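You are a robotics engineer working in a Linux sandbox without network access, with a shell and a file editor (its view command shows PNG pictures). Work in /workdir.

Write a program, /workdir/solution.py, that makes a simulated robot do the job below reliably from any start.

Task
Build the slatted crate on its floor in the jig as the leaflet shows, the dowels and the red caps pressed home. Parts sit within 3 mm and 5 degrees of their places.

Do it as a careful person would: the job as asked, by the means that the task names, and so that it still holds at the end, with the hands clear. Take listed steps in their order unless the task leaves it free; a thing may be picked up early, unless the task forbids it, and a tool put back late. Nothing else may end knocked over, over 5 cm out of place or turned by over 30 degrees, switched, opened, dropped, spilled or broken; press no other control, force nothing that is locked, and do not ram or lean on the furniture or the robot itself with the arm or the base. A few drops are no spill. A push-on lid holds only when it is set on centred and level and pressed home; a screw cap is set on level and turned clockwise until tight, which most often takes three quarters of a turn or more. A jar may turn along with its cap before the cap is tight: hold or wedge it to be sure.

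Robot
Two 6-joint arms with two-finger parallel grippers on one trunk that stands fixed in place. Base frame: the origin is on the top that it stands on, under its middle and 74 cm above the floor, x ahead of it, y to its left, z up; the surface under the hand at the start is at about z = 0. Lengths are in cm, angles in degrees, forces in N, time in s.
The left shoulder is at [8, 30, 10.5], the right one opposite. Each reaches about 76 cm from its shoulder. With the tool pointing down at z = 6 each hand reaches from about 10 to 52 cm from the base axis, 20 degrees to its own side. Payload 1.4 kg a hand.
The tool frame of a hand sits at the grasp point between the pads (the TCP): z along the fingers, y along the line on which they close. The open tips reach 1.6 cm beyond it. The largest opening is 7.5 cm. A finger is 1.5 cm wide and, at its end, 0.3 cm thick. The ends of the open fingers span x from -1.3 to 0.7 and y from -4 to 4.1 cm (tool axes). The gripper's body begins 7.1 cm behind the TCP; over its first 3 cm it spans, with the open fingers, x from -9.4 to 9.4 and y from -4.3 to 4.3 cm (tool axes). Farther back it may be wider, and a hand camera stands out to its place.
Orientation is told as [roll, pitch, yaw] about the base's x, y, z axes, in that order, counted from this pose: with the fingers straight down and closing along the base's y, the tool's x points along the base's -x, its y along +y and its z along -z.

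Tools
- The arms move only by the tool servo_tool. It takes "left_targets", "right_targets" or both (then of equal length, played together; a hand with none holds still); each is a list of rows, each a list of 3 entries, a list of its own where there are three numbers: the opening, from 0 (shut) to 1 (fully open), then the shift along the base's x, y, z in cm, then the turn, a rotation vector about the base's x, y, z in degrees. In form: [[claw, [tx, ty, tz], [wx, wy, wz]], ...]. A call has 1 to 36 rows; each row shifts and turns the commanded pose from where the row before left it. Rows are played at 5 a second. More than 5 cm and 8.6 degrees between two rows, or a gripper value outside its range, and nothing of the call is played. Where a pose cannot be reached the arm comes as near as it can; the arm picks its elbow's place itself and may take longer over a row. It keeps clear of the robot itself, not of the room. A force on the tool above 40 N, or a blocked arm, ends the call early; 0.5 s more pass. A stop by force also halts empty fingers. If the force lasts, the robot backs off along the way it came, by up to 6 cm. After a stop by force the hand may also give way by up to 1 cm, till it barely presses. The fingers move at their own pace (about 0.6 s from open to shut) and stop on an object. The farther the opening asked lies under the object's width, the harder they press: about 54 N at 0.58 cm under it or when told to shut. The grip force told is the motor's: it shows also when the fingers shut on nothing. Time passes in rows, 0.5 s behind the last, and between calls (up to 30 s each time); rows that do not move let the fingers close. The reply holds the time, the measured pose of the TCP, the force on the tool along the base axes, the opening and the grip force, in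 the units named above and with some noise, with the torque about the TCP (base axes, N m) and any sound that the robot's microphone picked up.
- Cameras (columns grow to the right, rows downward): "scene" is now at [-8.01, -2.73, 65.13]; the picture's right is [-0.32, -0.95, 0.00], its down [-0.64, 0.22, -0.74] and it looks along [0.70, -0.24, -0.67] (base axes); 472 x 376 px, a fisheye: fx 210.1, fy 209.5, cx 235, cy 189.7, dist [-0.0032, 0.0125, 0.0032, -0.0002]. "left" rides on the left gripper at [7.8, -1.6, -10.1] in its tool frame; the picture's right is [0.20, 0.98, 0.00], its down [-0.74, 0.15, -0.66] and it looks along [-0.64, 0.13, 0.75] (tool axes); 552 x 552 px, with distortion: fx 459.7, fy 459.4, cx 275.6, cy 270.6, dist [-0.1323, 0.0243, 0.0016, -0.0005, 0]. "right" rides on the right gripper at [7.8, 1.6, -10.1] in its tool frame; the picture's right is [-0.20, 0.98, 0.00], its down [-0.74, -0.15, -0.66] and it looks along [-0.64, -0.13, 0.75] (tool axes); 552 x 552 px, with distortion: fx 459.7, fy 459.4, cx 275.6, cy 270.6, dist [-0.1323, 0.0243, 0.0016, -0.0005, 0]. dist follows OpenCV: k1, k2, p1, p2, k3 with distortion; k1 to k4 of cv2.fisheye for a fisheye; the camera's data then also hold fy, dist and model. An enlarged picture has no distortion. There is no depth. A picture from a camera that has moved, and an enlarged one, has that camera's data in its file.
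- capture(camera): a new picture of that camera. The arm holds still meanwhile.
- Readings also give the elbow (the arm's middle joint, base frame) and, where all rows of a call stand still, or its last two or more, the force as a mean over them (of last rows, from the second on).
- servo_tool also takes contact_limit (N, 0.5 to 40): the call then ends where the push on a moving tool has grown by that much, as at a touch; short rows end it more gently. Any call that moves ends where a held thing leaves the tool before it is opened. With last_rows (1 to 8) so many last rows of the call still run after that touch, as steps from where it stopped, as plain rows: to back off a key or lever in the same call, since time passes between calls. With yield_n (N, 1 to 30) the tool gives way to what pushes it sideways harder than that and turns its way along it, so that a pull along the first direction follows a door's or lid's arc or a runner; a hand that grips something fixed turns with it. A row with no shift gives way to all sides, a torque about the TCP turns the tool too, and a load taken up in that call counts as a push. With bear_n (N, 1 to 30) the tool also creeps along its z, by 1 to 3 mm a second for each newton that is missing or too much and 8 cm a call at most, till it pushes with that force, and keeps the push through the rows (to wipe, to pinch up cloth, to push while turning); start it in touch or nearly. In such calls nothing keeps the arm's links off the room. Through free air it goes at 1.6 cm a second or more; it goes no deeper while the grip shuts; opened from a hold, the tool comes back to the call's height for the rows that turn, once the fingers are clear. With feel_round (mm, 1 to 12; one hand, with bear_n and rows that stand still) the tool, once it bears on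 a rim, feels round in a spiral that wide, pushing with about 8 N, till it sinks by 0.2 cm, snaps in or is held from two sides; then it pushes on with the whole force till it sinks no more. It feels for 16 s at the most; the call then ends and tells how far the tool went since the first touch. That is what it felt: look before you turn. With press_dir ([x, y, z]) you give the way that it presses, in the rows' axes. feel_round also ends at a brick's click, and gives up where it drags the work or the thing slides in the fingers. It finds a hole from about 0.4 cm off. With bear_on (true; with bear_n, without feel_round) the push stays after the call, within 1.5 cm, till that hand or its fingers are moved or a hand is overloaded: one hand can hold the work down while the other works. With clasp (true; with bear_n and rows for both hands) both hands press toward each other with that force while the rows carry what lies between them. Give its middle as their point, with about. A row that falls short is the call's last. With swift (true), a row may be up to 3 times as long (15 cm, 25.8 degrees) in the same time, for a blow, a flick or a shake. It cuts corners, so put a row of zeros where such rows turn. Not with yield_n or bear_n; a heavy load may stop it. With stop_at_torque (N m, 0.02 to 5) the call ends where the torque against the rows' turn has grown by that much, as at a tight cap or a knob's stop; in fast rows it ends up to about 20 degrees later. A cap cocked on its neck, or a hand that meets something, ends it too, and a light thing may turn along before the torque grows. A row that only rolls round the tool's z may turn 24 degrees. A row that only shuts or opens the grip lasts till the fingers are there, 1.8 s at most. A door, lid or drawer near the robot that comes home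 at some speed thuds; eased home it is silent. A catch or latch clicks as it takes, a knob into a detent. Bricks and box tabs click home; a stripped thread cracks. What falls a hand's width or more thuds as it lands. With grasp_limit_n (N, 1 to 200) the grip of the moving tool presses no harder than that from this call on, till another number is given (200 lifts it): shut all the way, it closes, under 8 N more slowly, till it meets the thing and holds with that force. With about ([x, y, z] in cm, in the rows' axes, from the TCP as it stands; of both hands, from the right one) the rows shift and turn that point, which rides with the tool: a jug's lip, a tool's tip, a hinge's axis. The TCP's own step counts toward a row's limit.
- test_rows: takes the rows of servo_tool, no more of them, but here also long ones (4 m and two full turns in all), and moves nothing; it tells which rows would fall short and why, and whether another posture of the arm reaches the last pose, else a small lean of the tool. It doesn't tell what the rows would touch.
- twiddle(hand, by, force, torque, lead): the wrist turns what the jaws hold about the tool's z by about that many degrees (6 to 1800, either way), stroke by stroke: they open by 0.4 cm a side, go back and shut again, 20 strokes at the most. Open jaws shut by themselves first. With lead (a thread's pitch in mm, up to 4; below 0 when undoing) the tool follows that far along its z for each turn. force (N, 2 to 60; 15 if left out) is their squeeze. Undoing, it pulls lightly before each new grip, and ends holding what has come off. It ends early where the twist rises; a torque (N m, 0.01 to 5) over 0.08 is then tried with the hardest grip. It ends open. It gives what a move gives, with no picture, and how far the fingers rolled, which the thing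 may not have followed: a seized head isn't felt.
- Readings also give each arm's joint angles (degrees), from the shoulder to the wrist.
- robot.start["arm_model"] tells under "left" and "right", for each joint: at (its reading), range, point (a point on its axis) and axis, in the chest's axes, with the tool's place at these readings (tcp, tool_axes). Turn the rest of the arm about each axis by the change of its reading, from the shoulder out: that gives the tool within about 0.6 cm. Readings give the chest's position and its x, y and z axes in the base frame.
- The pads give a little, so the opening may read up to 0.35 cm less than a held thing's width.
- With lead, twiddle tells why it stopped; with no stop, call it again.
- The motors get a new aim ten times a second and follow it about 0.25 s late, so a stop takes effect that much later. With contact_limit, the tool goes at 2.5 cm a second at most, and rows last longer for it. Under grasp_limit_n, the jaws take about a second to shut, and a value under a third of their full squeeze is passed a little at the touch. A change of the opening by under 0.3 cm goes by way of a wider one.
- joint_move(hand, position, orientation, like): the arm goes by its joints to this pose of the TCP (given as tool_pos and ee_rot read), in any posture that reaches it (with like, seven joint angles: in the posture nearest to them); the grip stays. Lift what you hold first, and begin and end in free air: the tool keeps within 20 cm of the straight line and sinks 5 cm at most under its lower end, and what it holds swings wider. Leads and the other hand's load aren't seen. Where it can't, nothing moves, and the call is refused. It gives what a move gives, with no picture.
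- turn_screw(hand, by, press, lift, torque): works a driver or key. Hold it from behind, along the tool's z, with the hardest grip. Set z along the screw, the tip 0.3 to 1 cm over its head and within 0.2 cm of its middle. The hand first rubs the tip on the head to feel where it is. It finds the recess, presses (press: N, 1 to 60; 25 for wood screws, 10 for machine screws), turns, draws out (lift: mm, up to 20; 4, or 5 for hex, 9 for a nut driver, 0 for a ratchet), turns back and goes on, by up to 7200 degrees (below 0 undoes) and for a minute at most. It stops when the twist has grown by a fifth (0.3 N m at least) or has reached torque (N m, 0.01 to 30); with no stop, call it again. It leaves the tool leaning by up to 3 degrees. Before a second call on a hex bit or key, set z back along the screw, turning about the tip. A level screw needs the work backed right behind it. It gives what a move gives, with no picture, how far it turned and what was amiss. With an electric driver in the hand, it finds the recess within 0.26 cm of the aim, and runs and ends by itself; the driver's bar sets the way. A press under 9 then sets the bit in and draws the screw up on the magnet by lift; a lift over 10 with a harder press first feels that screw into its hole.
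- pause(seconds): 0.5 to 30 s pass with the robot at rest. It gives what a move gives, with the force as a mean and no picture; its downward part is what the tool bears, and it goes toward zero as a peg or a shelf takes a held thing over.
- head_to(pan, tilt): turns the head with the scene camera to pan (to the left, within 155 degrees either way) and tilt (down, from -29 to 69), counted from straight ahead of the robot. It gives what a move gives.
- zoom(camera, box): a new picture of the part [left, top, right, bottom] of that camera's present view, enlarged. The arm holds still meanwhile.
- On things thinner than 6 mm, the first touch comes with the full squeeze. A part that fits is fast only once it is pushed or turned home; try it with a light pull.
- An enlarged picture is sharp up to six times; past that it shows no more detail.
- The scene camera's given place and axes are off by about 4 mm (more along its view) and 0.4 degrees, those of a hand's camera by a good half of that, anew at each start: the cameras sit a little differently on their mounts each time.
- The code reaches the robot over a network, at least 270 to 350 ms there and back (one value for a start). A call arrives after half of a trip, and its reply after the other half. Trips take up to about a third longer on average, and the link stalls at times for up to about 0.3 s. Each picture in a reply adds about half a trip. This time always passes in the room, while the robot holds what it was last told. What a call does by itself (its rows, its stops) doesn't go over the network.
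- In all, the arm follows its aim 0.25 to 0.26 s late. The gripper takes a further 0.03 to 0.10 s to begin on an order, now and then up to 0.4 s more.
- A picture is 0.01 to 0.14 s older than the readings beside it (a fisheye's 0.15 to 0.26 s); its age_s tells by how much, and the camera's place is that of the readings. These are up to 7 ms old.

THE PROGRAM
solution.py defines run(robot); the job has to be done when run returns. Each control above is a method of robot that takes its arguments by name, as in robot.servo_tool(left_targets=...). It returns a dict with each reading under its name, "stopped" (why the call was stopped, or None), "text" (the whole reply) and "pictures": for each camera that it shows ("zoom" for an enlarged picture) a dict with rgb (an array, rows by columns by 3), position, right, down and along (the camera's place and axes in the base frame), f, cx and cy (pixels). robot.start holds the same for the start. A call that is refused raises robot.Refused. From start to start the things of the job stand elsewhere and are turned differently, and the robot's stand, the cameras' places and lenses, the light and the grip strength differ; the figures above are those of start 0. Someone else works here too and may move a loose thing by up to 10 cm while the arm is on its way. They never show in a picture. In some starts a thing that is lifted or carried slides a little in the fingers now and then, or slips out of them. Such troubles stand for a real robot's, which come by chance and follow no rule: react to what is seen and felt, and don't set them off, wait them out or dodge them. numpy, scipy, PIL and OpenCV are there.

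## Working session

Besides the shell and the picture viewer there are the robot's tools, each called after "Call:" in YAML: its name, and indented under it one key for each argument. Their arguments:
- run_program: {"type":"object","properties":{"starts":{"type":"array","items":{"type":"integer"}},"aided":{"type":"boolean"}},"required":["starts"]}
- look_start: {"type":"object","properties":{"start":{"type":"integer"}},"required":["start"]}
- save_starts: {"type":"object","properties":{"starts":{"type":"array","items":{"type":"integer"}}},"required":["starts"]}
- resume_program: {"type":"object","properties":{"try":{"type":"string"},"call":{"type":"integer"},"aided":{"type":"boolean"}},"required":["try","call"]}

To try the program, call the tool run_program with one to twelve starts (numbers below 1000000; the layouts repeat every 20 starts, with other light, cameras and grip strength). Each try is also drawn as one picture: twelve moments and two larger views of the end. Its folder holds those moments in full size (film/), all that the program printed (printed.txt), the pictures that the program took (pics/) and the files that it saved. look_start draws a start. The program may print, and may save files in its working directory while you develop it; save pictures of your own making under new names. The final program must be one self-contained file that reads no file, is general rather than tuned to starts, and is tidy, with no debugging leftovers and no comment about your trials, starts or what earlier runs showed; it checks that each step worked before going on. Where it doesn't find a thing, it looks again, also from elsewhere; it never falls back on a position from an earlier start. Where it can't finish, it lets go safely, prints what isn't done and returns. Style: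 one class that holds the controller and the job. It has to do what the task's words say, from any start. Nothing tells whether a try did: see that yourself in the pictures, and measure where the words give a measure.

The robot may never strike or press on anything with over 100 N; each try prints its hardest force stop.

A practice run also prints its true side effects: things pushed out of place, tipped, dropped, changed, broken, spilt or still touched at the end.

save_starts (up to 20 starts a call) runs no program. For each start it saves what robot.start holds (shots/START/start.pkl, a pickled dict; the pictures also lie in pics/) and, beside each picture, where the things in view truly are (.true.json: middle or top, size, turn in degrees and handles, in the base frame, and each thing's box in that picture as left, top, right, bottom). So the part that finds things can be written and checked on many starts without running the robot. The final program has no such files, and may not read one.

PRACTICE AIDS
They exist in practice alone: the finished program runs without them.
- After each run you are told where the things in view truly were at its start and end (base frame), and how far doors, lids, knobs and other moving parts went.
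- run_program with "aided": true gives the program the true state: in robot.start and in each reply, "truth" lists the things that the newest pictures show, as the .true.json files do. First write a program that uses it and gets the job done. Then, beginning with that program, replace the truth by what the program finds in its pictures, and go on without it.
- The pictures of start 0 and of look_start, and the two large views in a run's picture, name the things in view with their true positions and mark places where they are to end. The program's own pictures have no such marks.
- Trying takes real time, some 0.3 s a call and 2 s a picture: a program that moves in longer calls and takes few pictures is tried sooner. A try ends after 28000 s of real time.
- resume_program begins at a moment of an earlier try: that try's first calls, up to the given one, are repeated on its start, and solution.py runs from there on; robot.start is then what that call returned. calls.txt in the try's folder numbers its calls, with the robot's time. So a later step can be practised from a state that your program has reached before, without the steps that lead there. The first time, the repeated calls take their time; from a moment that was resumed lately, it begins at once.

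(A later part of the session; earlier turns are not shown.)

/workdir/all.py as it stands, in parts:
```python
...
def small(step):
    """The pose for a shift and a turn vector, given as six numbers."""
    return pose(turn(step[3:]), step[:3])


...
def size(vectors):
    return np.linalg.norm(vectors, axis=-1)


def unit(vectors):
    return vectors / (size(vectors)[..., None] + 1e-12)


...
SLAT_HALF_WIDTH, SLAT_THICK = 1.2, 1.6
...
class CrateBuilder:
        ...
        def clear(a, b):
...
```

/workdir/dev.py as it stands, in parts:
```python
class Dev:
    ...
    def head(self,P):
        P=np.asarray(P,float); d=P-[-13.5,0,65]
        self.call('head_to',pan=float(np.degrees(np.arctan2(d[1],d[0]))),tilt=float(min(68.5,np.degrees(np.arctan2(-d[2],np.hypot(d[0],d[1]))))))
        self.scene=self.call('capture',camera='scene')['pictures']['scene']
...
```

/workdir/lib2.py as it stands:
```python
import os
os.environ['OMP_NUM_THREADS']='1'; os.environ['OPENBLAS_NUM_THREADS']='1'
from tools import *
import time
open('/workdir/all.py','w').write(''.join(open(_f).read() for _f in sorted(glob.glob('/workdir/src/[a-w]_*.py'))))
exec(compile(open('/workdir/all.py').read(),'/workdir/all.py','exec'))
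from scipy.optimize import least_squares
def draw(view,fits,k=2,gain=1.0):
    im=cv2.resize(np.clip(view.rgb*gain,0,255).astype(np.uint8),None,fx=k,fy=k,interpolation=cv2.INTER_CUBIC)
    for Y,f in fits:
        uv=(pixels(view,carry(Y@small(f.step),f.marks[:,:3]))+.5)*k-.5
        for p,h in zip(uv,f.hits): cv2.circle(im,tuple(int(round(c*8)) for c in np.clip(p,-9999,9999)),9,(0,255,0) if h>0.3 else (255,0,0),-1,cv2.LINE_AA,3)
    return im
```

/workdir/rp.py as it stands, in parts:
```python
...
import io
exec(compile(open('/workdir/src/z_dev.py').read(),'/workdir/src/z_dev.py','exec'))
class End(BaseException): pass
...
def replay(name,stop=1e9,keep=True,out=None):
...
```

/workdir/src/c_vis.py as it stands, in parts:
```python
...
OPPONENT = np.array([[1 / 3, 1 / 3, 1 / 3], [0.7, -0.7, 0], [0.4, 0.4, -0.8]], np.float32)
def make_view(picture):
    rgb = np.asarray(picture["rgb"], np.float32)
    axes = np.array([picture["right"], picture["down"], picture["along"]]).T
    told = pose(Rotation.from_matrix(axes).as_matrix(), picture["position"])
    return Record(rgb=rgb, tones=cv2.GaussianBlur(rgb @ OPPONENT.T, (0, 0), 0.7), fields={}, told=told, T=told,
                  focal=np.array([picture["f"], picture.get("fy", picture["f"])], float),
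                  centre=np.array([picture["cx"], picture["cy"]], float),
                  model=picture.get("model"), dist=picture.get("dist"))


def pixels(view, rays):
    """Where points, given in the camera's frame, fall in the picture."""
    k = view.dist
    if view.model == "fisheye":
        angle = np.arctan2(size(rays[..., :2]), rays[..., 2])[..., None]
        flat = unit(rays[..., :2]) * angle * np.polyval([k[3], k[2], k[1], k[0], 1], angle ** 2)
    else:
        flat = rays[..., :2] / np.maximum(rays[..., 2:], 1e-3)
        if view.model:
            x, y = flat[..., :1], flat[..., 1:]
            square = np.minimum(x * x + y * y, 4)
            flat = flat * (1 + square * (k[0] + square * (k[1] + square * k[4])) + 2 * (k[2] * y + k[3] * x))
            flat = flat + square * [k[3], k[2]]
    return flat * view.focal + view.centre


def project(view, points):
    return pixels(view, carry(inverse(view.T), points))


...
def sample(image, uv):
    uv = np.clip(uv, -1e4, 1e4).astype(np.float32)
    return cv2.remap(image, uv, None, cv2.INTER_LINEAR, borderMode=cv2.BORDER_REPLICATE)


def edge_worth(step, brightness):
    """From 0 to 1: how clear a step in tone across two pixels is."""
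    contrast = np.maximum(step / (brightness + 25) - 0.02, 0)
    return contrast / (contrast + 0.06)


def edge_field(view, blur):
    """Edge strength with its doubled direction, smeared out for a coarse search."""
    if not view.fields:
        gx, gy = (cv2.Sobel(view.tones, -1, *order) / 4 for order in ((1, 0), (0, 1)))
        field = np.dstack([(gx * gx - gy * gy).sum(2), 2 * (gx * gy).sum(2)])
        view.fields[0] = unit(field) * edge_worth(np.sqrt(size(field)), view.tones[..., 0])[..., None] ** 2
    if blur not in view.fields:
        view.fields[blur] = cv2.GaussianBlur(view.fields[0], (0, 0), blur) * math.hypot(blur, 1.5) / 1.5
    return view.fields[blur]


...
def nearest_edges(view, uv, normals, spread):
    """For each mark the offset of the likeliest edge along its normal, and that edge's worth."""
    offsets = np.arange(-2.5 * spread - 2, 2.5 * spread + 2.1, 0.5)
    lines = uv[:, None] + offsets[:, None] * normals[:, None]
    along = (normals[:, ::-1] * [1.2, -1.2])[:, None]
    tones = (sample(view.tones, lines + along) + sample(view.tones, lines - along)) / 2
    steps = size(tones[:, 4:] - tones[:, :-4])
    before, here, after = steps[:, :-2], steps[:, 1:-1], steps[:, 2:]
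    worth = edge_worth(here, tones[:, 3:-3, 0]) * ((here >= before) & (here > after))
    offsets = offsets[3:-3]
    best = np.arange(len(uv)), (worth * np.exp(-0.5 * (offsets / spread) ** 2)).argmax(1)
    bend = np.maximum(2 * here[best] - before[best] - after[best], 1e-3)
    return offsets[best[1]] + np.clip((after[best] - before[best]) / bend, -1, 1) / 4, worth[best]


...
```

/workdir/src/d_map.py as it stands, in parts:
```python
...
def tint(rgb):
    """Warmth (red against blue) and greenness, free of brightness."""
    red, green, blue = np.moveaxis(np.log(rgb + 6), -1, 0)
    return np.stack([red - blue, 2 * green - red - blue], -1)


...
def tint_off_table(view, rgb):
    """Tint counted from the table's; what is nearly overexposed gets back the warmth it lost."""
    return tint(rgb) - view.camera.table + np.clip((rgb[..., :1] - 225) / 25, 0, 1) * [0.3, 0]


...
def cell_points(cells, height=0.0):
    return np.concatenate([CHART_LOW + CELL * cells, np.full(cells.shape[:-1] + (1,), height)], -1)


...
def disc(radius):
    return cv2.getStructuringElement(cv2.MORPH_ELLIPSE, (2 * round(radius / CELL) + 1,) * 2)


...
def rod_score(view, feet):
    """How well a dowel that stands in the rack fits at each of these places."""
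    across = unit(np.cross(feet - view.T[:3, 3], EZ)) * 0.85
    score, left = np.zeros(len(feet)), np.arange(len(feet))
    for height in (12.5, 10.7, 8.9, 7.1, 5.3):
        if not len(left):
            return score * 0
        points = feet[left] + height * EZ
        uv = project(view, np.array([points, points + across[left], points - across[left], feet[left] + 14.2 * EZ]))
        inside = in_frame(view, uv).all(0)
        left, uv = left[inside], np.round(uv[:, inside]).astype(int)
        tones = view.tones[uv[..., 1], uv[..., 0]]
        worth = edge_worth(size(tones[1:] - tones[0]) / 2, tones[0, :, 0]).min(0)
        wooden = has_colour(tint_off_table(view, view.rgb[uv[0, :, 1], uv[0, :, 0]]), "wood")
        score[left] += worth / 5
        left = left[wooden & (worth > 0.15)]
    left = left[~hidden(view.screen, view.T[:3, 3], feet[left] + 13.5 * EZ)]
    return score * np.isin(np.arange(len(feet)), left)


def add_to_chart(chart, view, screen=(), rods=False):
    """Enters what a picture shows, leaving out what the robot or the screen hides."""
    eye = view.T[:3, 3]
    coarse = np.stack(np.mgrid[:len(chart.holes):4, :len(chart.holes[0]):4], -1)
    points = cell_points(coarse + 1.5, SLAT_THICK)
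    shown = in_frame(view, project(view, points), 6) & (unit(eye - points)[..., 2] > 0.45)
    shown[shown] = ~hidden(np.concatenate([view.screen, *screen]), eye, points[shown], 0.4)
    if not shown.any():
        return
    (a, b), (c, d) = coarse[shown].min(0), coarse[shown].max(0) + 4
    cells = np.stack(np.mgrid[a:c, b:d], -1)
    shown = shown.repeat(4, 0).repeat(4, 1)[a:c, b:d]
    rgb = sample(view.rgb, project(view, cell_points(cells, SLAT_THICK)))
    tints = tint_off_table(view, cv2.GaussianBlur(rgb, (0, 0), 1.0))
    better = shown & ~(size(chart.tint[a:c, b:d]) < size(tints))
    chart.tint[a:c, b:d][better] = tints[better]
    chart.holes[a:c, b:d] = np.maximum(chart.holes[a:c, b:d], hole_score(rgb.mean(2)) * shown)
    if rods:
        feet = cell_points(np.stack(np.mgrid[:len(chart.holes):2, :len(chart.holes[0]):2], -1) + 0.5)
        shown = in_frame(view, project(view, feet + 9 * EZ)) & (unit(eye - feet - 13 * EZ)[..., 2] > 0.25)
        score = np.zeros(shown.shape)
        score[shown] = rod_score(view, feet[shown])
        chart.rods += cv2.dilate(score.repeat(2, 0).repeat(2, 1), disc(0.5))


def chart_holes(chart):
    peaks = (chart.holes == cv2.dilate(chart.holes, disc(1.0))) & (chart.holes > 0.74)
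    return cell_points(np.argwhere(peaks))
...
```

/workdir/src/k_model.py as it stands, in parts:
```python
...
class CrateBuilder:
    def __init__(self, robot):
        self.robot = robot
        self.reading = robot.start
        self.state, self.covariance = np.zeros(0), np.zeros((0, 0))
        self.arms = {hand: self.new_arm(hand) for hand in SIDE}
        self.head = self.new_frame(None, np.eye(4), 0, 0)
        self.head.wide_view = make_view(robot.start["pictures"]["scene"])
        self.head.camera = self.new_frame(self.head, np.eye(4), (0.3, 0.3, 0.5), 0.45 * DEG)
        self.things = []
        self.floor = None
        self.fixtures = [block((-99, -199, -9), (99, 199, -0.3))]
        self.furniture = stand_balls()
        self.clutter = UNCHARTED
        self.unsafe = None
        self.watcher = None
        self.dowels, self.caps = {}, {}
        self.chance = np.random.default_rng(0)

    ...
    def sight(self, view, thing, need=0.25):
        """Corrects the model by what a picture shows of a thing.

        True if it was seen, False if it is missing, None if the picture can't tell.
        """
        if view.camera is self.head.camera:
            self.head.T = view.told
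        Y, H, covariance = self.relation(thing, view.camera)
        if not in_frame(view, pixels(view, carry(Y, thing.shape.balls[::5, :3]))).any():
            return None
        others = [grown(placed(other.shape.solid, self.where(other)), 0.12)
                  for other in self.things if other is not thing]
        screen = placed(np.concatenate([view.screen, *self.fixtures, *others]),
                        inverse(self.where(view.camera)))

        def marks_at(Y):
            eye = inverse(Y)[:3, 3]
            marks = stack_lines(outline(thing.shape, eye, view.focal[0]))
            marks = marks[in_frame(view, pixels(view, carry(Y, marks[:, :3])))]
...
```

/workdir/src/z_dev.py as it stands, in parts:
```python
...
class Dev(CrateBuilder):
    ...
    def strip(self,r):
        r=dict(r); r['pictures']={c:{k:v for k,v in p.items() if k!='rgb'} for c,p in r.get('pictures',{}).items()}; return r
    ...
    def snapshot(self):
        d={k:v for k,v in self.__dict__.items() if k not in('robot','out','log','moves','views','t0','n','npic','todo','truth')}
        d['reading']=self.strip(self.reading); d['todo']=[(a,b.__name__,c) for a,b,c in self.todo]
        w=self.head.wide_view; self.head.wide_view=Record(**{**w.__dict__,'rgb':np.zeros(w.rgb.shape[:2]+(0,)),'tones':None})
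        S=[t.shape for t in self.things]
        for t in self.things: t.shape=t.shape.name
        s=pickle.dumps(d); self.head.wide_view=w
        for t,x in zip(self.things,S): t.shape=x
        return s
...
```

Call:
run_program:
  starts: [3,104,105,6,107,8,109,10,11,12,113,115]
  aided: true

```text
start 3: the program ran to its end; ended at 385 s after 124 calls; force stops 0; side effects: none; picture: runs/012_start3/film.png
truly, at the start (base frame, cm): long drilled slat middle [25.9, 33.9, 0.8], turned -85.0 degrees; long drilled slat middle [37.9, 28.3, 0.8], turned -89.0 degrees; short drilled slat middle [18.7, -22.9, 0.8], turned 171.0 degrees; short drilled slat middle [48.5, -26.0, 0.8], turned -91.0 degrees; green slat middle [15.9, 23.3, 0.8], turned -85.0 degrees; green slat middle [43.7, 30.3, 0.8], turned -94.0 degrees; short drilled slat middle [13.5, -1.9, 0.8], turned -58.0 degrees; short drilled slat middle [37.3, -27.1, 0.8], turned -117.0 degrees; long drilled slat middle [50.2, 30.2, 0.8], turned -91.0 degrees; long drilled slat middle [32.4, 33.7, 0.8], turned -89.0 degrees; crate handle middle [35.3, -46.5, 2.3], turned -179.0 degrees; crate handle middle [57.1, -20.4, 2.3], turned 119.0 degrees; corner dowel middle [33.8, -41.0, 6.8], turned -90.0 degrees; corner dowel middle [38.8, -41.0, 6.8], turned -90.0 degrees; dowel cap middle [20.6, -15.2, 1.1], turned -36.0 degrees; dowel cap middle [28.0, -15.9, 1.1], turned 83.0 degrees
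truly, at the end (base frame, cm): long drilled slat middle [25.9, 33.9, 0.8], turned -85.0 degrees; long drilled slat middle [37.9, 28.3, 0.8], turned -89.0 degrees; short drilled slat middle [18.7, -22.9, 0.8], turned 171.0 degrees; short drilled slat middle [48.5, -26.0, 0.8], turned -91.0 degrees; green slat middle [15.9, 23.3, 0.8], turned -85.0 degrees; green slat middle [43.7, 30.3, 0.8], turned -94.0 degrees; short drilled slat middle [13.5, -1.9, 0.8], turned -58.0 degrees; short drilled slat middle [37.3, -27.1, 0.8], turned -117.0 degrees; long drilled slat middle [50.2, 30.2, 0.8], turned -91.0 degrees; long drilled slat middle [32.4, 33.7, 0.8], turned -89.0 degrees; crate handle middle [35.3, -46.5, 2.3], turned -179.0 degrees; crate handle middle [57.1, -20.4, 2.3], turned 119.0 degrees; corner dowel middle [23.8, -41.0, 6.8], turned -90.0 degrees; corner dowel middle [28.8, -41.0, 6.8], turned -90.0 degrees; corner dowel middle [33.8, -41.0, 6.8], turned -90.0 degrees; corner dowel middle [38.8, -41.0, 6.8], turned -90.0 degrees
FAIL RuntimeError('parts are missing: handle') calls 124 pics 62 real 915 cpu 62 left 0

start 104: the program ran to its end; ended at 262 s after 88 calls; force stops 0; side effects: none; picture: runs/012_start104/film.png
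truly, at the start (base frame, cm): long drilled slat middle [1.1, 47.4, 0.8], turned -36.0 degrees; long drilled slat middle [33.5, 53.0, 0.8], turned -85.0 degrees; short drilled slat middle [19.9, -4.3, 0.8], turned -118.0 degrees; short drilled slat middle [48.2, -16.8, 0.8], turned 178.0 degrees; green slat middle [17.2, 50.7, 0.8], turned -96.0 degrees; green slat middle [40.4, 57.5, 0.8], turned -88.0 degrees; short drilled slat middle [7.6, -12.8, 0.8], turned 76.0 degrees; short drilled slat middle [35.6, -1.4, 0.8], turned -95.0 degrees; long drilled slat middle [44.8, 55.0, 0.8], turned -90.0 degrees; long drilled slat middle [25.0, 56.4, 0.8], turned -89.0 degrees; crate handle middle [10.5, 10.7, 2.3], turned 166.0 degrees; crate handle middle [52.4, 12.5, 2.3], turned 132.0 degrees; corner dowel middle [18.8, -16.0, 6.8], turned -90.0 degrees; corner dowel middle [23.8, -16.0, 6.8], turned -90.0 degrees; corner dowel middle [28.8, -16.0, 6.8], turned -90.0 degrees; corner dowel middle [33.8, -16.0, 6.8], turned -90.0 degrees
truly, at the end (base frame, cm): long drilled slat middle [1.1, 47.4, 0.8], turned -36.0 degrees; long drilled slat middle [33.5, 53.0, 0.8], turned -85.0 degrees; short drilled slat middle [19.9, -4.3, 0.8], turned -118.0 degrees; short drilled slat middle [48.2, -16.8, 0.8], turned 178.0 degrees; green slat middle [17.2, 50.7, 0.8], turned -96.0 degrees; green slat middle [40.4, 57.5, 0.8], turned -88.0 degrees; short drilled slat middle [7.6, -12.8, 0.8], turned 76.0 degrees; short drilled slat middle [35.6, -1.4, 0.8], turned -95.0 degrees; long drilled slat middle [44.8, 55.0, 0.8], turned -90.0 degrees; long drilled slat middle [25.0, 56.4, 0.8], turned -89.0 degrees; crate handle middle [10.5, 10.7, 2.3], turned 166.0 degrees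; crate handle middle [52.4, 12.5, 2.3], turned 132.0 degrees; corner dowel middle [18.8, -16.0, 6.8], turned -90.0 degrees; corner dowel middle [23.8, -16.0, 6.8], turned -90.0 degrees; corner dowel middle [28.8, -16.0, 6.8], turned -90.0 degrees; corner dowel middle [33.8, -16.0, 6.8], turned -90.0 degrees
FAIL KeyboardInterrupt() calls 88 pics 50 real 789 cpu 59 left 20

start 105: the program ran to its end; ended at 236 s after 87 calls; force stops 0; side effects: none; picture: runs/012_start105/film.png
truly, at the start (base frame, cm): long drilled slat middle [14.9, 6.2, 0.8], turned -84.0 degrees; long drilled slat middle [38.2, 15.6, 0.8], turned 91.0 degrees; short drilled slat middle [9.6, -43.8, 0.8], turned -27.0 degrees; short drilled slat middle [29.5, -45.1, 0.8], turned 72.0 degrees; green slat middle [27.1, 12.3, 0.8], turned -87.0 degrees; green slat middle [43.9, 11.0, 0.8], turned -94.0 degrees; short drilled slat middle [3.9, -56.0, 0.8], turned -155.0 degrees; short drilled slat middle [37.0, -46.3, 0.8], turned -86.0 degrees; long drilled slat middle [48.8, 1.5, 0.8], turned -90.0 degrees; long drilled slat middle [32.6, 9.7, 0.8], turned -90.0 degrees; crate handle middle [15.3, -23.5, 2.3], turned -102.0 degrees; crate handle middle [51.8, -43.8, 2.3], turned 27.0 degrees; corner dowel middle [23.8, -61.0, 6.8], turned -90.0 degrees; corner dowel middle [28.8, -61.0, 6.8], turned -90.0 degrees; corner dowel middle [33.8, -61.0, 6.8], turned -90.0 degrees; corner dowel middle [38.8, -61.0, 6.8], turned -90.0 degrees
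truly, at the end (base frame, cm): long drilled slat middle [14.9, 6.2, 0.8], turned -84.0 degrees; long drilled slat middle [38.2, 15.6, 0.8], turned 91.0 degrees; short drilled slat middle [9.6, -43.8, 0.8], turned -27.0 degrees; short drilled slat middle [29.5, -45.1, 0.8], turned 72.0 degrees; green slat middle [27.1, 12.3, 0.8], turned -87.0 degrees; green slat middle [43.9, 11.0, 0.8], turned -94.0 degrees; short drilled slat middle [3.9, -56.0, 0.8], turned -155.0 degrees; short drilled slat middle [37.0, -46.3, 0.8], turned -86.0 degrees; long drilled slat middle [48.8, 1.5, 0.8], turned -90.0 degrees; long drilled slat middle [32.6, 9.7, 0.8], turned -90.0 degrees; crate handle middle [15.3, -23.5, 2.3], turned -102.0 degrees; crate handle middle [51.8, -43.8, 2.3], turned 27.0 degrees; corner dowel middle [23.8, -61.0, 6.8], turned -90.0 degrees; corner dowel middle [28.8, -61.0, 6.8], turned -90.0 degrees; corner dowel middle [33.8, -61.0, 6.8], turned -90.0 degrees; corner dowel middle [38.8, -61.0, 6.8], turned -90.0 degrees
FAIL RuntimeError('no clear path for the left arm') calls 87 pics 51 real 784 cpu 58 left 0

start 6: the program did not end by itself; ended at 153 s after 80 calls; force stops 0; side effects: none; picture: runs/012_start6/film.png
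truly, at the start (base frame, cm): long drilled slat middle [13.4, 50.9, 0.8], turned 86.0 degrees; long drilled slat middle [39.2, 48.8, 0.8], turned -93.0 degrees; short drilled slat middle [28.9, -6.9, 0.8], turned -64.0 degrees; short drilled slat middle [54.6, 12.9, 0.8], turned -45.0 degrees; green slat middle [23.4, 50.9, 0.8], turned -85.0 degrees; green slat middle [44.9, 47.2, 0.8], turned -95.0 degrees; short drilled slat middle [64.1, -3.9, 0.8], turned -70.0 degrees; short drilled slat middle [38.1, -6.1, 0.8], turned -90.0 degrees; long drilled slat middle [50.5, 43.5, 0.8], turned -92.0 degrees; long drilled slat middle [33.0, 51.9, 0.8], turned -93.0 degrees; crate handle middle [15.8, 1.6, 2.3], turned 85.0 degrees; crate handle middle [55.4, -19.8, 2.3], turned -163.0 degrees; corner dowel middle [23.8, -21.0, 6.8], turned -90.0 degrees; corner dowel middle [28.8, -21.0, 6.8], turned -90.0 degrees; corner dowel middle [33.8, -21.0, 6.8], turned -90.0 degrees; corner dowel middle [38.8, -21.0, 6.8], turned -90.0 degrees
truly, at the end (base frame, cm): long drilled slat middle [13.4, 50.9, 0.8], turned 86.0 degrees; long drilled slat middle [39.2, 48.8, 0.8], turned -93.0 degrees; short drilled slat middle [28.9, -6.9, 0.8], turned -64.0 degrees; short drilled slat middle [54.6, 12.9, 0.8], turned -45.0 degrees; green slat middle [23.4, 50.9, 0.8], turned -85.0 degrees; green slat middle [44.9, 47.2, 0.8], turned -95.0 degrees; short drilled slat middle [64.1, -3.9, 0.8], turned -70.0 degrees; short drilled slat middle [38.1, -6.1, 0.8], turned -90.0 degrees; long drilled slat middle [50.5, 43.5, 0.8], turned -92.0 degrees; long drilled slat middle [33.0, 51.9, 0.8], turned -93.0 degrees; crate handle middle [15.8, 1.6, 2.3], turned 85.0 degrees; crate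 handle middle [55.4, -19.8, 2.3], turned -163.0 degrees; corner dowel middle [23.8, -21.0, 6.8], turned -90.0 degrees; corner dowel middle [28.8, -21.0, 6.8], turned -90.0 degrees; corner dowel middle [33.8, -21.0, 6.8], turned -90.0 degrees; corner dowel middle [38.8, -21.0, 6.8], turned -90.0 degrees

start 107: the program ran to its end; ended at 415 s after 120 calls; force stops 0; side effects: none; picture: runs/012_start107/film.png
truly, at the start (base frame, cm): long drilled slat middle [23.2, 49.1, 0.8], turned -90.0 degrees; long drilled slat middle [36.4, 52.5, 0.8], turned -111.0 degrees; short drilled slat middle [31.1, -7.8, 0.8], turned -75.0 degrees; short drilled slat middle [57.2, 2.7, 0.8], turned -35.0 degrees; green slat middle [27.8, 50.0, 0.8], turned -90.0 degrees; green slat middle [44.6, 52.5, 0.8], turned -89.0 degrees; short drilled slat middle [24.4, -5.4, 0.8], turned -86.0 degrees; short drilled slat middle [11.0, -11.3, 0.8], turned -74.0 degrees; long drilled slat middle [49.7, 50.5, 0.8], turned -88.0 degrees; long drilled slat middle [8.3, 49.0, 0.8], turned 106.0 degrees; crate handle middle [23.8, -26.8, 2.3], turned -174.0 degrees; crate handle middle [50.4, -12.5, 2.3], turned 9.0 degrees; corner dowel middle [23.8, -21.0, 6.8], turned -90.0 degrees; corner dowel middle [28.8, -21.0, 6.8], turned -90.0 degrees; corner dowel middle [33.8, -21.0, 6.8], turned -90.0 degrees; corner dowel middle [38.8, -21.0, 6.8], turned -90.0 degrees
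truly, at the end (base frame, cm): long drilled slat middle [23.2, 49.1, 0.8], turned -90.0 degrees; long drilled slat middle [36.4, 52.5, 0.8], turned -111.0 degrees; short drilled slat middle [31.1, -7.8, 0.8], turned -75.0 degrees; short drilled slat middle [57.2, 2.7, 0.8], turned -35.0 degrees; green slat middle [27.8, 50.0, 0.8], turned -90.0 degrees; green slat middle [44.6, 52.5, 0.8], turned -89.0 degrees; short drilled slat middle [24.4, -5.4, 0.8], turned -86.0 degrees; short drilled slat middle [11.0, -11.3, 0.8], turned -74.0 degrees; long drilled slat middle [49.7, 50.5, 0.8], turned -88.0 degrees; long drilled slat middle [8.3, 49.0, 0.8], turned 106.0 degrees; crate handle middle [23.8, -26.8, 2.3], turned -174.0 degrees; crate handle middle [50.4, -12.5, 2.3], turned 9.0 degrees; corner dowel middle [23.8, -21.0, 6.8], turned -90.0 degrees; corner dowel middle [28.8, -21.0, 6.8], turned -90.0 degrees; corner dowel middle [33.8, -21.0, 6.8], turned -90.0 degrees; corner dowel middle [38.8, -21.0, 6.8], turned -90.0 degrees
FAIL RuntimeError('parts are missing: long') calls 120 pics 60 real 915 cpu 61 left 0

start 8: the program did not end by itself; ended at 187 s after 82 calls; force stops 0; side effects: none; picture: runs/012_start8/film.png
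truly, at the start (base frame, cm): long drilled slat middle [15.1, 60.6, 0.8], turned 45.0 degrees; long drilled slat middle [39.2, 61.6, 0.8], turned -91.0 degrees; short drilled slat middle [27.3, 4.7, 0.8], turned 105.0 degrees; short drilled slat middle [56.5, -11.9, 0.8], turned 117.0 degrees; green slat middle [27.4, 62.3, 0.8], turned -89.0 degrees; green slat middle [44.4, 60.8, 0.8], turned -91.0 degrees; short drilled slat middle [15.4, -6.8, 0.8], turned 81.0 degrees; short drilled slat middle [41.1, 5.1, 0.8], turned 66.0 degrees; long drilled slat middle [49.5, 60.2, 0.8], turned -91.0 degrees; long drilled slat middle [33.5, 63.6, 0.8], turned -85.0 degrees; crate handle middle [33.3, 3.0, 2.3], turned -90.0 degrees; crate handle middle [56.0, 12.1, 2.3], turned -100.0 degrees; corner dowel middle [23.8, -11.0, 6.8], turned -90.0 degrees; corner dowel middle [28.8, -11.0, 6.8], turned -90.0 degrees; corner dowel middle [33.8, -11.0, 6.8], turned -90.0 degrees; corner dowel middle [38.8, -11.0, 6.8], turned -90.0 degrees
truly, at the end (base frame, cm): long drilled slat middle [15.1, 60.6, 0.8], turned 45.0 degrees; long drilled slat middle [39.2, 61.6, 0.8], turned -91.0 degrees; short drilled slat middle [27.3, 4.7, 0.8], turned 105.0 degrees; short drilled slat middle [56.5, -11.9, 0.8], turned 117.0 degrees; green slat middle [27.4, 62.3, 0.8], turned -89.0 degrees; green slat middle [44.4, 60.8, 0.8], turned -91.0 degrees; short drilled slat middle [15.4, -6.8, 0.8], turned 81.0 degrees; short drilled slat middle [41.1, 5.1, 0.8], turned 66.0 degrees; long drilled slat middle [49.5, 60.2, 0.8], turned -91.0 degrees; long drilled slat middle [33.5, 63.6, 0.8], turned -85.0 degrees; crate handle middle [33.3, 3.0, 2.3], turned -90.0 degrees; crate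 handle middle [56.0, 12.1, 2.3], turned -100.0 degrees; corner dowel middle [23.8, -11.0, 6.8], turned -90.0 degrees; corner dowel middle [28.8, -11.0, 6.8], turned -90.0 degrees; corner dowel middle [33.8, -11.0, 6.8], turned -90.0 degrees; corner dowel middle [38.8, -11.0, 6.8], turned -90.0 degrees

start 109: the program did not end by itself; ended at 143 s after 78 calls; force stops 0; side effects: none; picture: runs/012_start109/film.png
truly, at the start (base frame, cm): long drilled slat middle [19.5, 57.8, 0.8], turned -88.0 degrees; long drilled slat middle [36.6, 61.0, 0.8], turned -82.0 degrees; short drilled slat middle [58.7, 2.1, 0.8], turned 49.0 degrees; short drilled slat middle [58.2, 15.2, 0.8], turned -18.0 degrees; green slat middle [0.8, 48.8, 0.8], turned -64.0 degrees; short drilled slat middle [10.1, -12.5, 0.8], turned 93.0 degrees; short drilled slat middle [12.4, 15.0, 0.8], turned -118.0 degrees; long drilled slat middle [49.9, 61.2, 0.8], turned -91.0 degrees; long drilled slat middle [27.1, 59.4, 0.8], turned 104.0 degrees; crate handle middle [31.6, 3.5, 2.3], turned -119.0 degrees; crate handle middle [56.6, 23.0, 2.3], turned 6.0 degrees; corner dowel middle [23.8, -11.0, 6.8], turned -90.0 degrees; corner dowel middle [28.8, -11.0, 6.8], turned -90.0 degrees; corner dowel middle [33.8, -11.0, 6.8], turned -90.0 degrees; corner dowel middle [38.8, -11.0, 6.8], turned -90.0 degrees; dowel cap middle [22.5, 16.0, 1.1], turned 60.0 degrees
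truly, at the end (base frame, cm): long drilled slat middle [19.5, 57.8, 0.8], turned -88.0 degrees; long drilled slat middle [36.6, 61.0, 0.8], turned -82.0 degrees; short drilled slat middle [58.7, 2.1, 0.8], turned 49.0 degrees; short drilled slat middle [58.2, 15.2, 0.8], turned -18.0 degrees; green slat middle [0.8, 48.8, 0.8], turned -64.0 degrees; green slat middle [44.3, 64.0, 0.8], turned -96.0 degrees; short drilled slat middle [10.1, -12.5, 0.8], turned 93.0 degrees; short drilled slat middle [12.4, 15.0, 0.8], turned -118.0 degrees; long drilled slat middle [49.9, 61.2, 0.8], turned -91.0 degrees; long drilled slat middle [27.1, 59.4, 0.8], turned 104.0 degrees; crate handle middle [31.6, 3.5, 2.3], turned -119.0 degrees; crate handle middle [56.6, 23.0, 2.3], turned 6.0 degrees; corner dowel middle [23.8, -11.0, 6.8], turned -90.0 degrees; corner dowel middle [28.8, -11.0, 6.8], turned -90.0 degrees; corner dowel middle [33.8, -11.0, 6.8], turned -90.0 degrees; corner dowel middle [38.8, -11.0, 6.8], turned -90.0 degrees

start 10: the program ran to its end; ended at 206 s after 81 calls; force stops 0; side effects: none; picture: runs/012_start10/film.png
truly, at the start (base frame, cm): long drilled slat middle [22.3, 10.0, 0.8], turned -90.0 degrees; long drilled slat middle [13.3, -5.2, 0.8], turned 92.0 degrees; short drilled slat middle [27.7, -46.2, 0.8], turned -60.0 degrees; short drilled slat middle [56.9, -62.7, 0.8], turned 168.0 degrees; green slat middle [28.1, 8.8, 0.8], turned -85.0 degrees; green slat middle [44.5, 10.1, 0.8], turned -96.0 degrees; short drilled slat middle [12.9, -46.3, 0.8], turned -119.0 degrees; short drilled slat middle [37.1, -45.7, 0.8], turned -89.0 degrees; long drilled slat middle [49.8, 10.0, 0.8], turned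 -90.0 degrees; long drilled slat middle [37.5, 13.6, 0.8], turned -98.0 degrees; crate handle middle [57.3, -31.6, 2.3], turned -131.0 degrees; crate handle middle [54.4, -50.5, 2.3], turned -23.0 degrees; corner dowel middle [23.8, -61.0, 6.8], turned -90.0 degrees; corner dowel middle [33.8, -61.0, 6.8], turned -90.0 degrees; corner dowel middle [38.8, -61.0, 6.8], turned -90.0 degrees; dowel cap middle [20.8, -12.9, 1.1], turned -84.0 degrees
truly, at the end (base frame, cm): long drilled slat middle [22.3, 10.0, 0.8], turned -90.0 degrees; long drilled slat middle [13.3, -5.2, 0.8], turned 92.0 degrees; short drilled slat middle [27.7, -46.2, 0.8], turned -60.0 degrees; short drilled slat middle [56.9, -62.7, 0.8], turned 168.0 degrees; green slat middle [28.1, 8.8, 0.8], turned -85.0 degrees; green slat middle [44.5, 10.1, 0.8], turned -96.0 degrees; short drilled slat middle [12.9, -46.3, 0.8], turned -119.0 degrees; short drilled slat middle [37.1, -45.7, 0.8], turned -89.0 degrees; long drilled slat middle [49.8, 10.0, 0.8], turned -90.0 degrees; long drilled slat middle [37.5, 13.6, 0.8], turned -98.0 degrees; crate handle middle [57.3, -31.6, 2.3], turned -131.0 degrees; crate handle middle [54.4, -50.5, 2.3], turned -23.0 degrees; corner dowel middle [23.8, -61.0, 6.8], turned -90.0 degrees; corner dowel middle [28.8, -61.0, 6.8], turned -90.0 degrees; corner dowel middle [33.8, -61.0, 6.8], turned -90.0 degrees; corner dowel middle [38.8, -61.0, 6.8], turned -90.0 degrees
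FAIL KeyboardInterrupt() calls 81 pics 49 real 751 cpu 59 left 20

start 11: the program ran to its end; ended at 413 s after 124 calls; force stops 0; side effects: none; picture: runs/012_start11/film.png
truly, at the start (base frame, cm): long drilled slat middle [23.1, 30.0, 0.8], turned -89.0 degrees; long drilled slat middle [38.0, 32.7, 0.8], turned -84.0 degrees; short drilled slat middle [54.1, -24.7, 0.8], turned 3.0 degrees; short drilled slat middle [49.7, -38.7, 0.8], turned 67.0 degrees; green slat middle [27.8, 30.0, 0.8], turned -90.0 degrees; green slat middle [43.8, 29.3, 0.8], turned -91.0 degrees; short drilled slat middle [20.8, -26.1, 0.8], turned 10.0 degrees; short drilled slat middle [26.7, -19.6, 0.8], turned 178.0 degrees; long drilled slat middle [49.5, 24.5, 0.8], turned -92.0 degrees; long drilled slat middle [32.2, 33.1, 0.8], turned 92.0 degrees; crate handle middle [55.4, -11.6, 2.3], turned 179.0 degrees; crate handle middle [61.5, -5.0, 2.3], turned 10.0 degrees; corner dowel middle [33.8, -41.0, 6.8], turned -90.0 degrees; corner dowel middle [38.8, -41.0, 6.8], turned -90.0 degrees; dowel cap middle [4.8, 14.1, 1.1], turned -15.0 degrees; dowel cap middle [20.3, -7.9, 1.1], turned 44.0 degrees
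truly, at the end (base frame, cm): long drilled slat middle [23.1, 30.0, 0.8], turned -89.0 degrees; long drilled slat middle [38.0, 32.7, 0.8], turned -84.0 degrees; short drilled slat middle [54.1, -24.7, 0.8], turned 3.0 degrees; short drilled slat middle [49.7, -38.7, 0.8], turned 67.0 degrees; green slat middle [27.8, 30.0, 0.8], turned -90.0 degrees; green slat middle [43.8, 29.3, 0.8], turned -91.0 degrees; short drilled slat middle [20.8, -26.1, 0.8], turned 10.0 degrees; short drilled slat middle [26.7, -19.6, 0.8], turned 178.0 degrees; long drilled slat middle [49.5, 24.5, 0.8], turned -92.0 degrees; long drilled slat middle [32.2, 33.1, 0.8], turned 92.0 degrees; crate handle middle [55.4, -11.6, 2.3], turned 179.0 degrees; crate handle middle [61.5, -5.0, 2.3], turned 10.0 degrees; corner dowel middle [23.8, -41.0, 6.8], turned -90.0 degrees; corner dowel middle [28.8, -41.0, 6.8], turned -90.0 degrees; corner dowel middle [33.8, -41.0, 6.8], turned -90.0 degrees; corner dowel middle [38.8, -41.0, 6.8], turned -90.0 degrees
FAIL RuntimeError('parts are missing: handle') calls 124 pics 62 real 916 cpu 65 left 0

start 12: the program ran to its end; ended at 388 s after 121 calls; force stops 0; side effects: none; picture: runs/012_start12/film.png
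truly, at the start (base frame, cm): long drilled slat middle [9.7, 9.6, 0.8], turned -1.0 degrees; long drilled slat middle [39.5, 19.5, 0.8], turned -86.0 degrees; short drilled slat middle [27.8, -39.3, 0.8], turned -81.0 degrees; short drilled slat middle [55.1, -26.2, 0.8], turned -21.0 degrees; green slat middle [24.8, 18.6, 0.8], turned -88.0 degrees; green slat middle [44.8, 25.0, 0.8], turned -88.0 degrees; short drilled slat middle [22.0, -36.4, 0.8], turned -88.0 degrees; short drilled slat middle [42.7, -40.4, 0.8], turned -78.0 degrees; long drilled slat middle [49.8, 20.0, 0.8], turned -90.0 degrees; long drilled slat middle [32.2, 18.8, 0.8], turned -87.0 degrees; crate handle middle [33.5, -36.3, 2.3], turned -91.0 degrees; crate handle middle [55.9, -41.8, 2.3], turned 117.0 degrees; corner dowel middle [23.8, -51.0, 6.8], turned -90.0 degrees; dowel cap middle [21.3, -13.2, 1.1], turned 18.0 degrees; dowel cap middle [11.8, -6.0, 1.1], turned -38.0 degrees; dowel cap middle [15.5, -23.5, 1.1], turned -58.0 degrees
truly, at the end (base frame, cm): long drilled slat middle [9.7, 9.6, 0.8], turned -1.0 degrees; long drilled slat middle [39.5, 19.5, 0.8], turned -86.0 degrees; short drilled slat middle [27.8, -39.3, 0.8], turned -81.0 degrees; short drilled slat middle [55.1, -26.2, 0.8], turned -21.0 degrees; green slat middle [24.8, 18.6, 0.8], turned -88.0 degrees; short drilled slat middle [22.0, -36.4, 0.8], turned -88.0 degrees; short drilled slat middle [42.7, -40.4, 0.8], turned -78.0 degrees; long drilled slat middle [32.2, 18.8, 0.8], turned -87.0 degrees; crate handle middle [33.5, -36.3, 2.3], turned -91.0 degrees; crate handle middle [55.9, -41.8, 2.3], turned 117.0 degrees; corner dowel middle [23.8, -51.0, 6.8], turned -90.0 degrees; corner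 dowel middle [28.8, -51.0, 6.8], turned -90.0 degrees; corner dowel middle [33.8, -51.0, 6.8], turned -90.0 degrees; corner dowel middle [38.8, -51.0, 6.8], turned -90.0 degrees; dowel cap middle [21.3, -13.2, 1.1], turned 18.0 degrees; dowel cap middle [11.8, -6.0, 1.1], turned -38.0 degrees
FAIL RuntimeError('parts are missing: long') calls 121 pics 62 real 897 cpu 63 left 0

start 113: the program ran to its end; ended at 388 s after 122 calls; force stops 0; side effects: none; picture: runs/012_start113/film.png
truly, at the start (base frame, cm): long drilled slat middle [10.1, 54.6, 0.8], turned -100.0 degrees; long drilled slat middle [38.5, 58.6, 0.8], turned -89.0 degrees; short drilled slat middle [35.0, 5.3, 0.8], turned 102.0 degrees; short drilled slat middle [46.3, 7.0, 0.8], turned 90.0 degrees; green slat middle [27.7, 61.1, 0.8], turned -92.0 degrees; green slat middle [45.0, 58.1, 0.8], turned -93.0 degrees; short drilled slat middle [19.2, 9.6, 0.8], turned 117.0 degrees; short drilled slat middle [58.5, 15.0, 0.8], turned 144.0 degrees; long drilled slat middle [50.5, 60.4, 0.8], turned -90.0 degrees; long drilled slat middle [33.1, 64.2, 0.8], turned -89.0 degrees; crate handle middle [37.4, -14.9, 2.3], turned 5.0 degrees; crate handle middle [51.9, -5.9, 2.3], turned 167.0 degrees; corner dowel middle [23.8, -11.0, 6.8], turned -90.0 degrees; corner dowel middle [28.8, -11.0, 6.8], turned -90.0 degrees; corner dowel middle [33.8, -11.0, 6.8], turned -90.0 degrees; corner dowel middle [38.8, -11.0, 6.8], turned -90.0 degrees
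truly, at the end (base frame, cm): long drilled slat middle [10.1, 54.6, 0.8], turned -100.0 degrees; long drilled slat middle [38.5, 58.6, 0.8], turned -89.0 degrees; short drilled slat middle [35.0, 5.3, 0.8], turned 102.0 degrees; short drilled slat middle [46.3, 7.0, 0.8], turned 90.0 degrees; green slat middle [27.7, 61.1, 0.8], turned -92.0 degrees; green slat middle [45.0, 58.1, 0.8], turned -93.0 degrees; short drilled slat middle [19.2, 9.6, 0.8], turned 117.0 degrees; short drilled slat middle [58.5, 15.0, 0.8], turned 144.0 degrees; long drilled slat middle [50.5, 60.4, 0.8], turned -90.0 degrees; long drilled slat middle [33.1, 64.2, 0.8], turned -89.0 degrees; crate handle middle [37.4, -14.9, 2.3], turned 5.0 degrees; crate handle middle [51.9, -5.9, 2.3], turned 167.0 degrees; corner dowel middle [23.8, -11.0, 6.8], turned -90.0 degrees; corner dowel middle [28.8, -11.0, 6.8], turned -90.0 degrees; corner dowel middle [33.8, -11.0, 6.8], turned -90.0 degrees; corner dowel middle [38.8, -11.0, 6.8], turned -90.0 degrees
FAIL RuntimeError('parts are missing: handle') calls 122 pics 62 real 893 cpu 60 left 0

start 115: the program ran to its end; ended at 381 s after 123 calls; force stops 0; side effects: none; picture: runs/012_start115/film.png
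truly, at the start (base frame, cm): long drilled slat middle [11.7, 14.3, 0.8], turned 8.0 degrees; long drilled slat middle [38.1, 8.9, 0.8], turned -90.0 degrees; short drilled slat middle [25.3, -38.7, 0.8], turned 151.0 degrees; short drilled slat middle [56.8, -22.3, 0.8], turned 177.0 degrees; green slat middle [27.3, 12.1, 0.8], turned -87.0 degrees; green slat middle [43.0, 10.7, 0.8], turned -90.0 degrees; short drilled slat middle [5.2, -43.6, 0.8], turned 159.0 degrees; short drilled slat middle [60.4, -35.1, 0.8], turned 72.0 degrees; long drilled slat middle [48.9, 9.2, 0.8], turned -85.0 degrees; long drilled slat middle [33.8, 9.2, 0.8], turned -92.0 degrees; crate handle middle [58.6, -60.7, 2.3], turned -179.0 degrees; crate handle middle [40.6, -44.3, 2.3], turned -96.0 degrees; corner dowel middle [23.8, -61.0, 6.8], turned -90.0 degrees; corner dowel middle [28.8, -61.0, 6.8], turned -90.0 degrees; corner dowel middle [33.8, -61.0, 6.8], turned -90.0 degrees; dowel cap middle [17.2, -21.1, 1.1], turned 177.0 degrees
truly, at the end (base frame, cm): long drilled slat middle [11.7, 14.3, 0.8], turned 8.0 degrees; long drilled slat middle [38.1, 8.9, 0.8], turned -90.0 degrees; short drilled slat middle [25.3, -38.7, 0.8], turned 151.0 degrees; short drilled slat middle [56.8, -22.3, 0.8], turned 177.0 degrees; green slat middle [27.3, 12.1, 0.8], turned -87.0 degrees; green slat middle [43.0, 10.7, 0.8], turned -90.0 degrees; short drilled slat middle [5.2, -43.6, 0.8], turned 159.0 degrees; short drilled slat middle [60.4, -35.1, 0.8], turned 72.0 degrees; long drilled slat middle [48.9, 9.2, 0.8], turned -85.0 degrees; long drilled slat middle [33.8, 9.2, 0.8], turned -92.0 degrees; crate handle middle [58.6, -60.7, 2.3], turned -179.0 degrees; crate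 handle middle [40.6, -44.3, 2.3], turned -96.0 degrees; corner dowel middle [28.8, -61.0, 6.8], turned -90.0 degrees; dowel cap middle [17.2, -21.1, 1.1], turned 177.0 degrees; dowel cap middle [49.3, -11.7, 1.1], turned 12.0 degrees; dowel cap middle [20.1, -6.1, 1.1], turned -6.0 degrees
FAIL RuntimeError('parts are missing: short') calls 123 pics 62 real 903 cpu 67 left 0
```

```bash
cd /workdir; dmesg 2>/dev/null | tail -5; cat /sys/fs/cgroup/memory.events /sys/fs/cgroup/memory.peak 2>/dev/null; free -m; tail -3 runs/012_start6/printed.txt; df -h . | tail -1; du -sh runs
```

```text
               total        used        free      shared  buff/cache   available
Mem:            3987         359        3562          13         285        3627
Swap:              0           0           0
/dev/vda        252G  2.4G   79G   3% /
735M	runs
```

```bash
cd /workdir; cat > c12.py <<'E'
from rp import *
import resource
d,V=replay('012_start10',keep=False) if 0 else (None,None)
try: replay('012_start10',keep=False)
except KeyboardInterrupt: pass
print(resource.getrusage(resource.RUSAGE_SELF).ru_maxrss/1e3,'MB',time.process_time())
E
python c12.py
python - <<'E'
import re
def sub(p,a,b):
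    s=open('/workdir/src/'+p).read(); assert s.count(a)==1,(p,a,s.count(a)); open('/workdir/src/'+p,'w').write(s.replace(a,b))
open('/workdir/ed.py','w').write('''def sub(p,a,b):
    import glob
    p=glob.glob('/workdir/src/'+p+'*')[0]; s=open(p).read(); assert s.count(a)==1,(p,a,s.count(a)); open(p,'w').write(s.replace(a,b))
def put(p,name,text):
    """replace a function or method by name"""
    import glob,re
    p=glob.glob('/workdir/src/'+p+'*')[0]; L=open(p).read().split('\\n')
    i=[k for k,l in enumerate(L) if re.match(r'(    )?def '+name+r'\\(',l)]; assert len(i)==1,(name,i); i=i[0]
    ind=len(L[i])-len(L[i].lstrip()); j=i+1
    while j<len(L) and (not L[j].strip() or len(L[j])-len(L[j].lstrip())>ind): j+=1
    k=j
    while not L[k-1].strip(): k-=1
    L[i:(k if text else j)]=text.strip('\\n').split('\\n') if text else []
    open(p,'w').write('\\n'.join(L))
''')
sub('c_vis.py','''    rgb = np.asarray(picture["rgb"], np.float32)
''','')
sub('c_vis.py','''Record(rgb=rgb, tones=cv2.GaussianBlur(rgb @ OPPONENT.T, (0, 0), 0.7), fields={}, told=told, T=told,''','''Record(rgb=np.asarray(picture["rgb"], np.uint8), cache={}, told=told, T=told,''')
sub('c_vis.py','''def pixels(view''','''def tones_of(view):
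    """The picture as brightness and two colour contrasts."""
    if "tones" not in view.cache:
        view.cache["tones"] = cv2.GaussianBlur(cv2.transform(view.rgb.astype(np.float32), OPPONENT), (0, 0), 0.7)
    return view.cache["tones"]


def pixels(view''')
sub('c_vis.py','''    if not view.fields:
        gx, gy = (cv2.Sobel(view.tones, -1, *order) / 4 for order in ((1, 0), (0, 1)))''','''    if 0 not in view.cache:
        gx, gy = (cv2.Sobel(tones_of(view), -1, *order) / 4 for order in ((1, 0), (0, 1)))''')
sub('c_vis.py','''        view.fields[0] = unit(field) * edge_worth(np.sqrt(size(field)), view.tones[..., 0])[..., None] ** 2
    if blur not in view.fields:
        view.fields[blur] = cv2.GaussianBlur(view.fields[0], (0, 0), blur) * math.hypot(blur, 1.5) / 1.5
    return view.fields[blur]''','''        view.cache[0] = unit(field) * edge_worth(np.sqrt(size(field)), tones_of(view)[..., 0])[..., None] ** 2
    if blur not in view.cache:
        view.cache[blur] = cv2.GaussianBlur(view.cache[0], (0, 0), blur) * (math.hypot(blur, 1.5) / 1.5)
    return view.cache[blur]''')
sub('c_vis.py','(sample(view.tones, lines + along) + sample(view.tones, lines - along)) / 2','(sample(tones_of(view), lines + along) + sample(tones_of(view), lines - along)) / 2')
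sub('d_map.py','view.tones[uv','tones_of(view)[uv')
sub('d_map.py','np.log(rgb + 6)','np.log(rgb + np.float32(6))')
sub('d_map.py','rgb = sample(view.rgb, project(view, cell_points(cells, SLAT_THICK)))','rgb = sample(view.rgb, project(view, cell_points(cells, SLAT_THICK))).astype(np.float32)')
sub('d_map.py','np.clip((rgb[..., :1] - 225) / 25, 0, 1)','np.clip(rgb[..., :1] / 25 - 9, 0, 1)')
sub('d_map.py','''disc(0.5))


def chart_holes''','''disc(0.5))
        view.cache.clear()


def chart_holes''')
sub('k_model.py','''        if view.camera is self.head.camera:
            self.head.T = view.told
        Y, H''','''        if view.camera is self.head.camera:
            self.head.T = view.told
        if view.cache is not self.cache:
            self.cache.clear()
            self.cache = view.cache
        Y, H''')
sub('k_model.py','''        self.watcher = None
''','''        self.watcher = None
        self.cache = {}
''')
sub('z_dev.py',"'tones':None","'cache':{}")
sub('z_dev.py',"d['reading']=self.strip(self.reading);","d['reading']=self.strip(self.reading); d['cache']={};")
E
python c12.py
```

```text
end End(81, 'servo_tool')
633.188 MB 9.984579127
end End(81, 'servo_tool')
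370.116 MB 9.827792799
```

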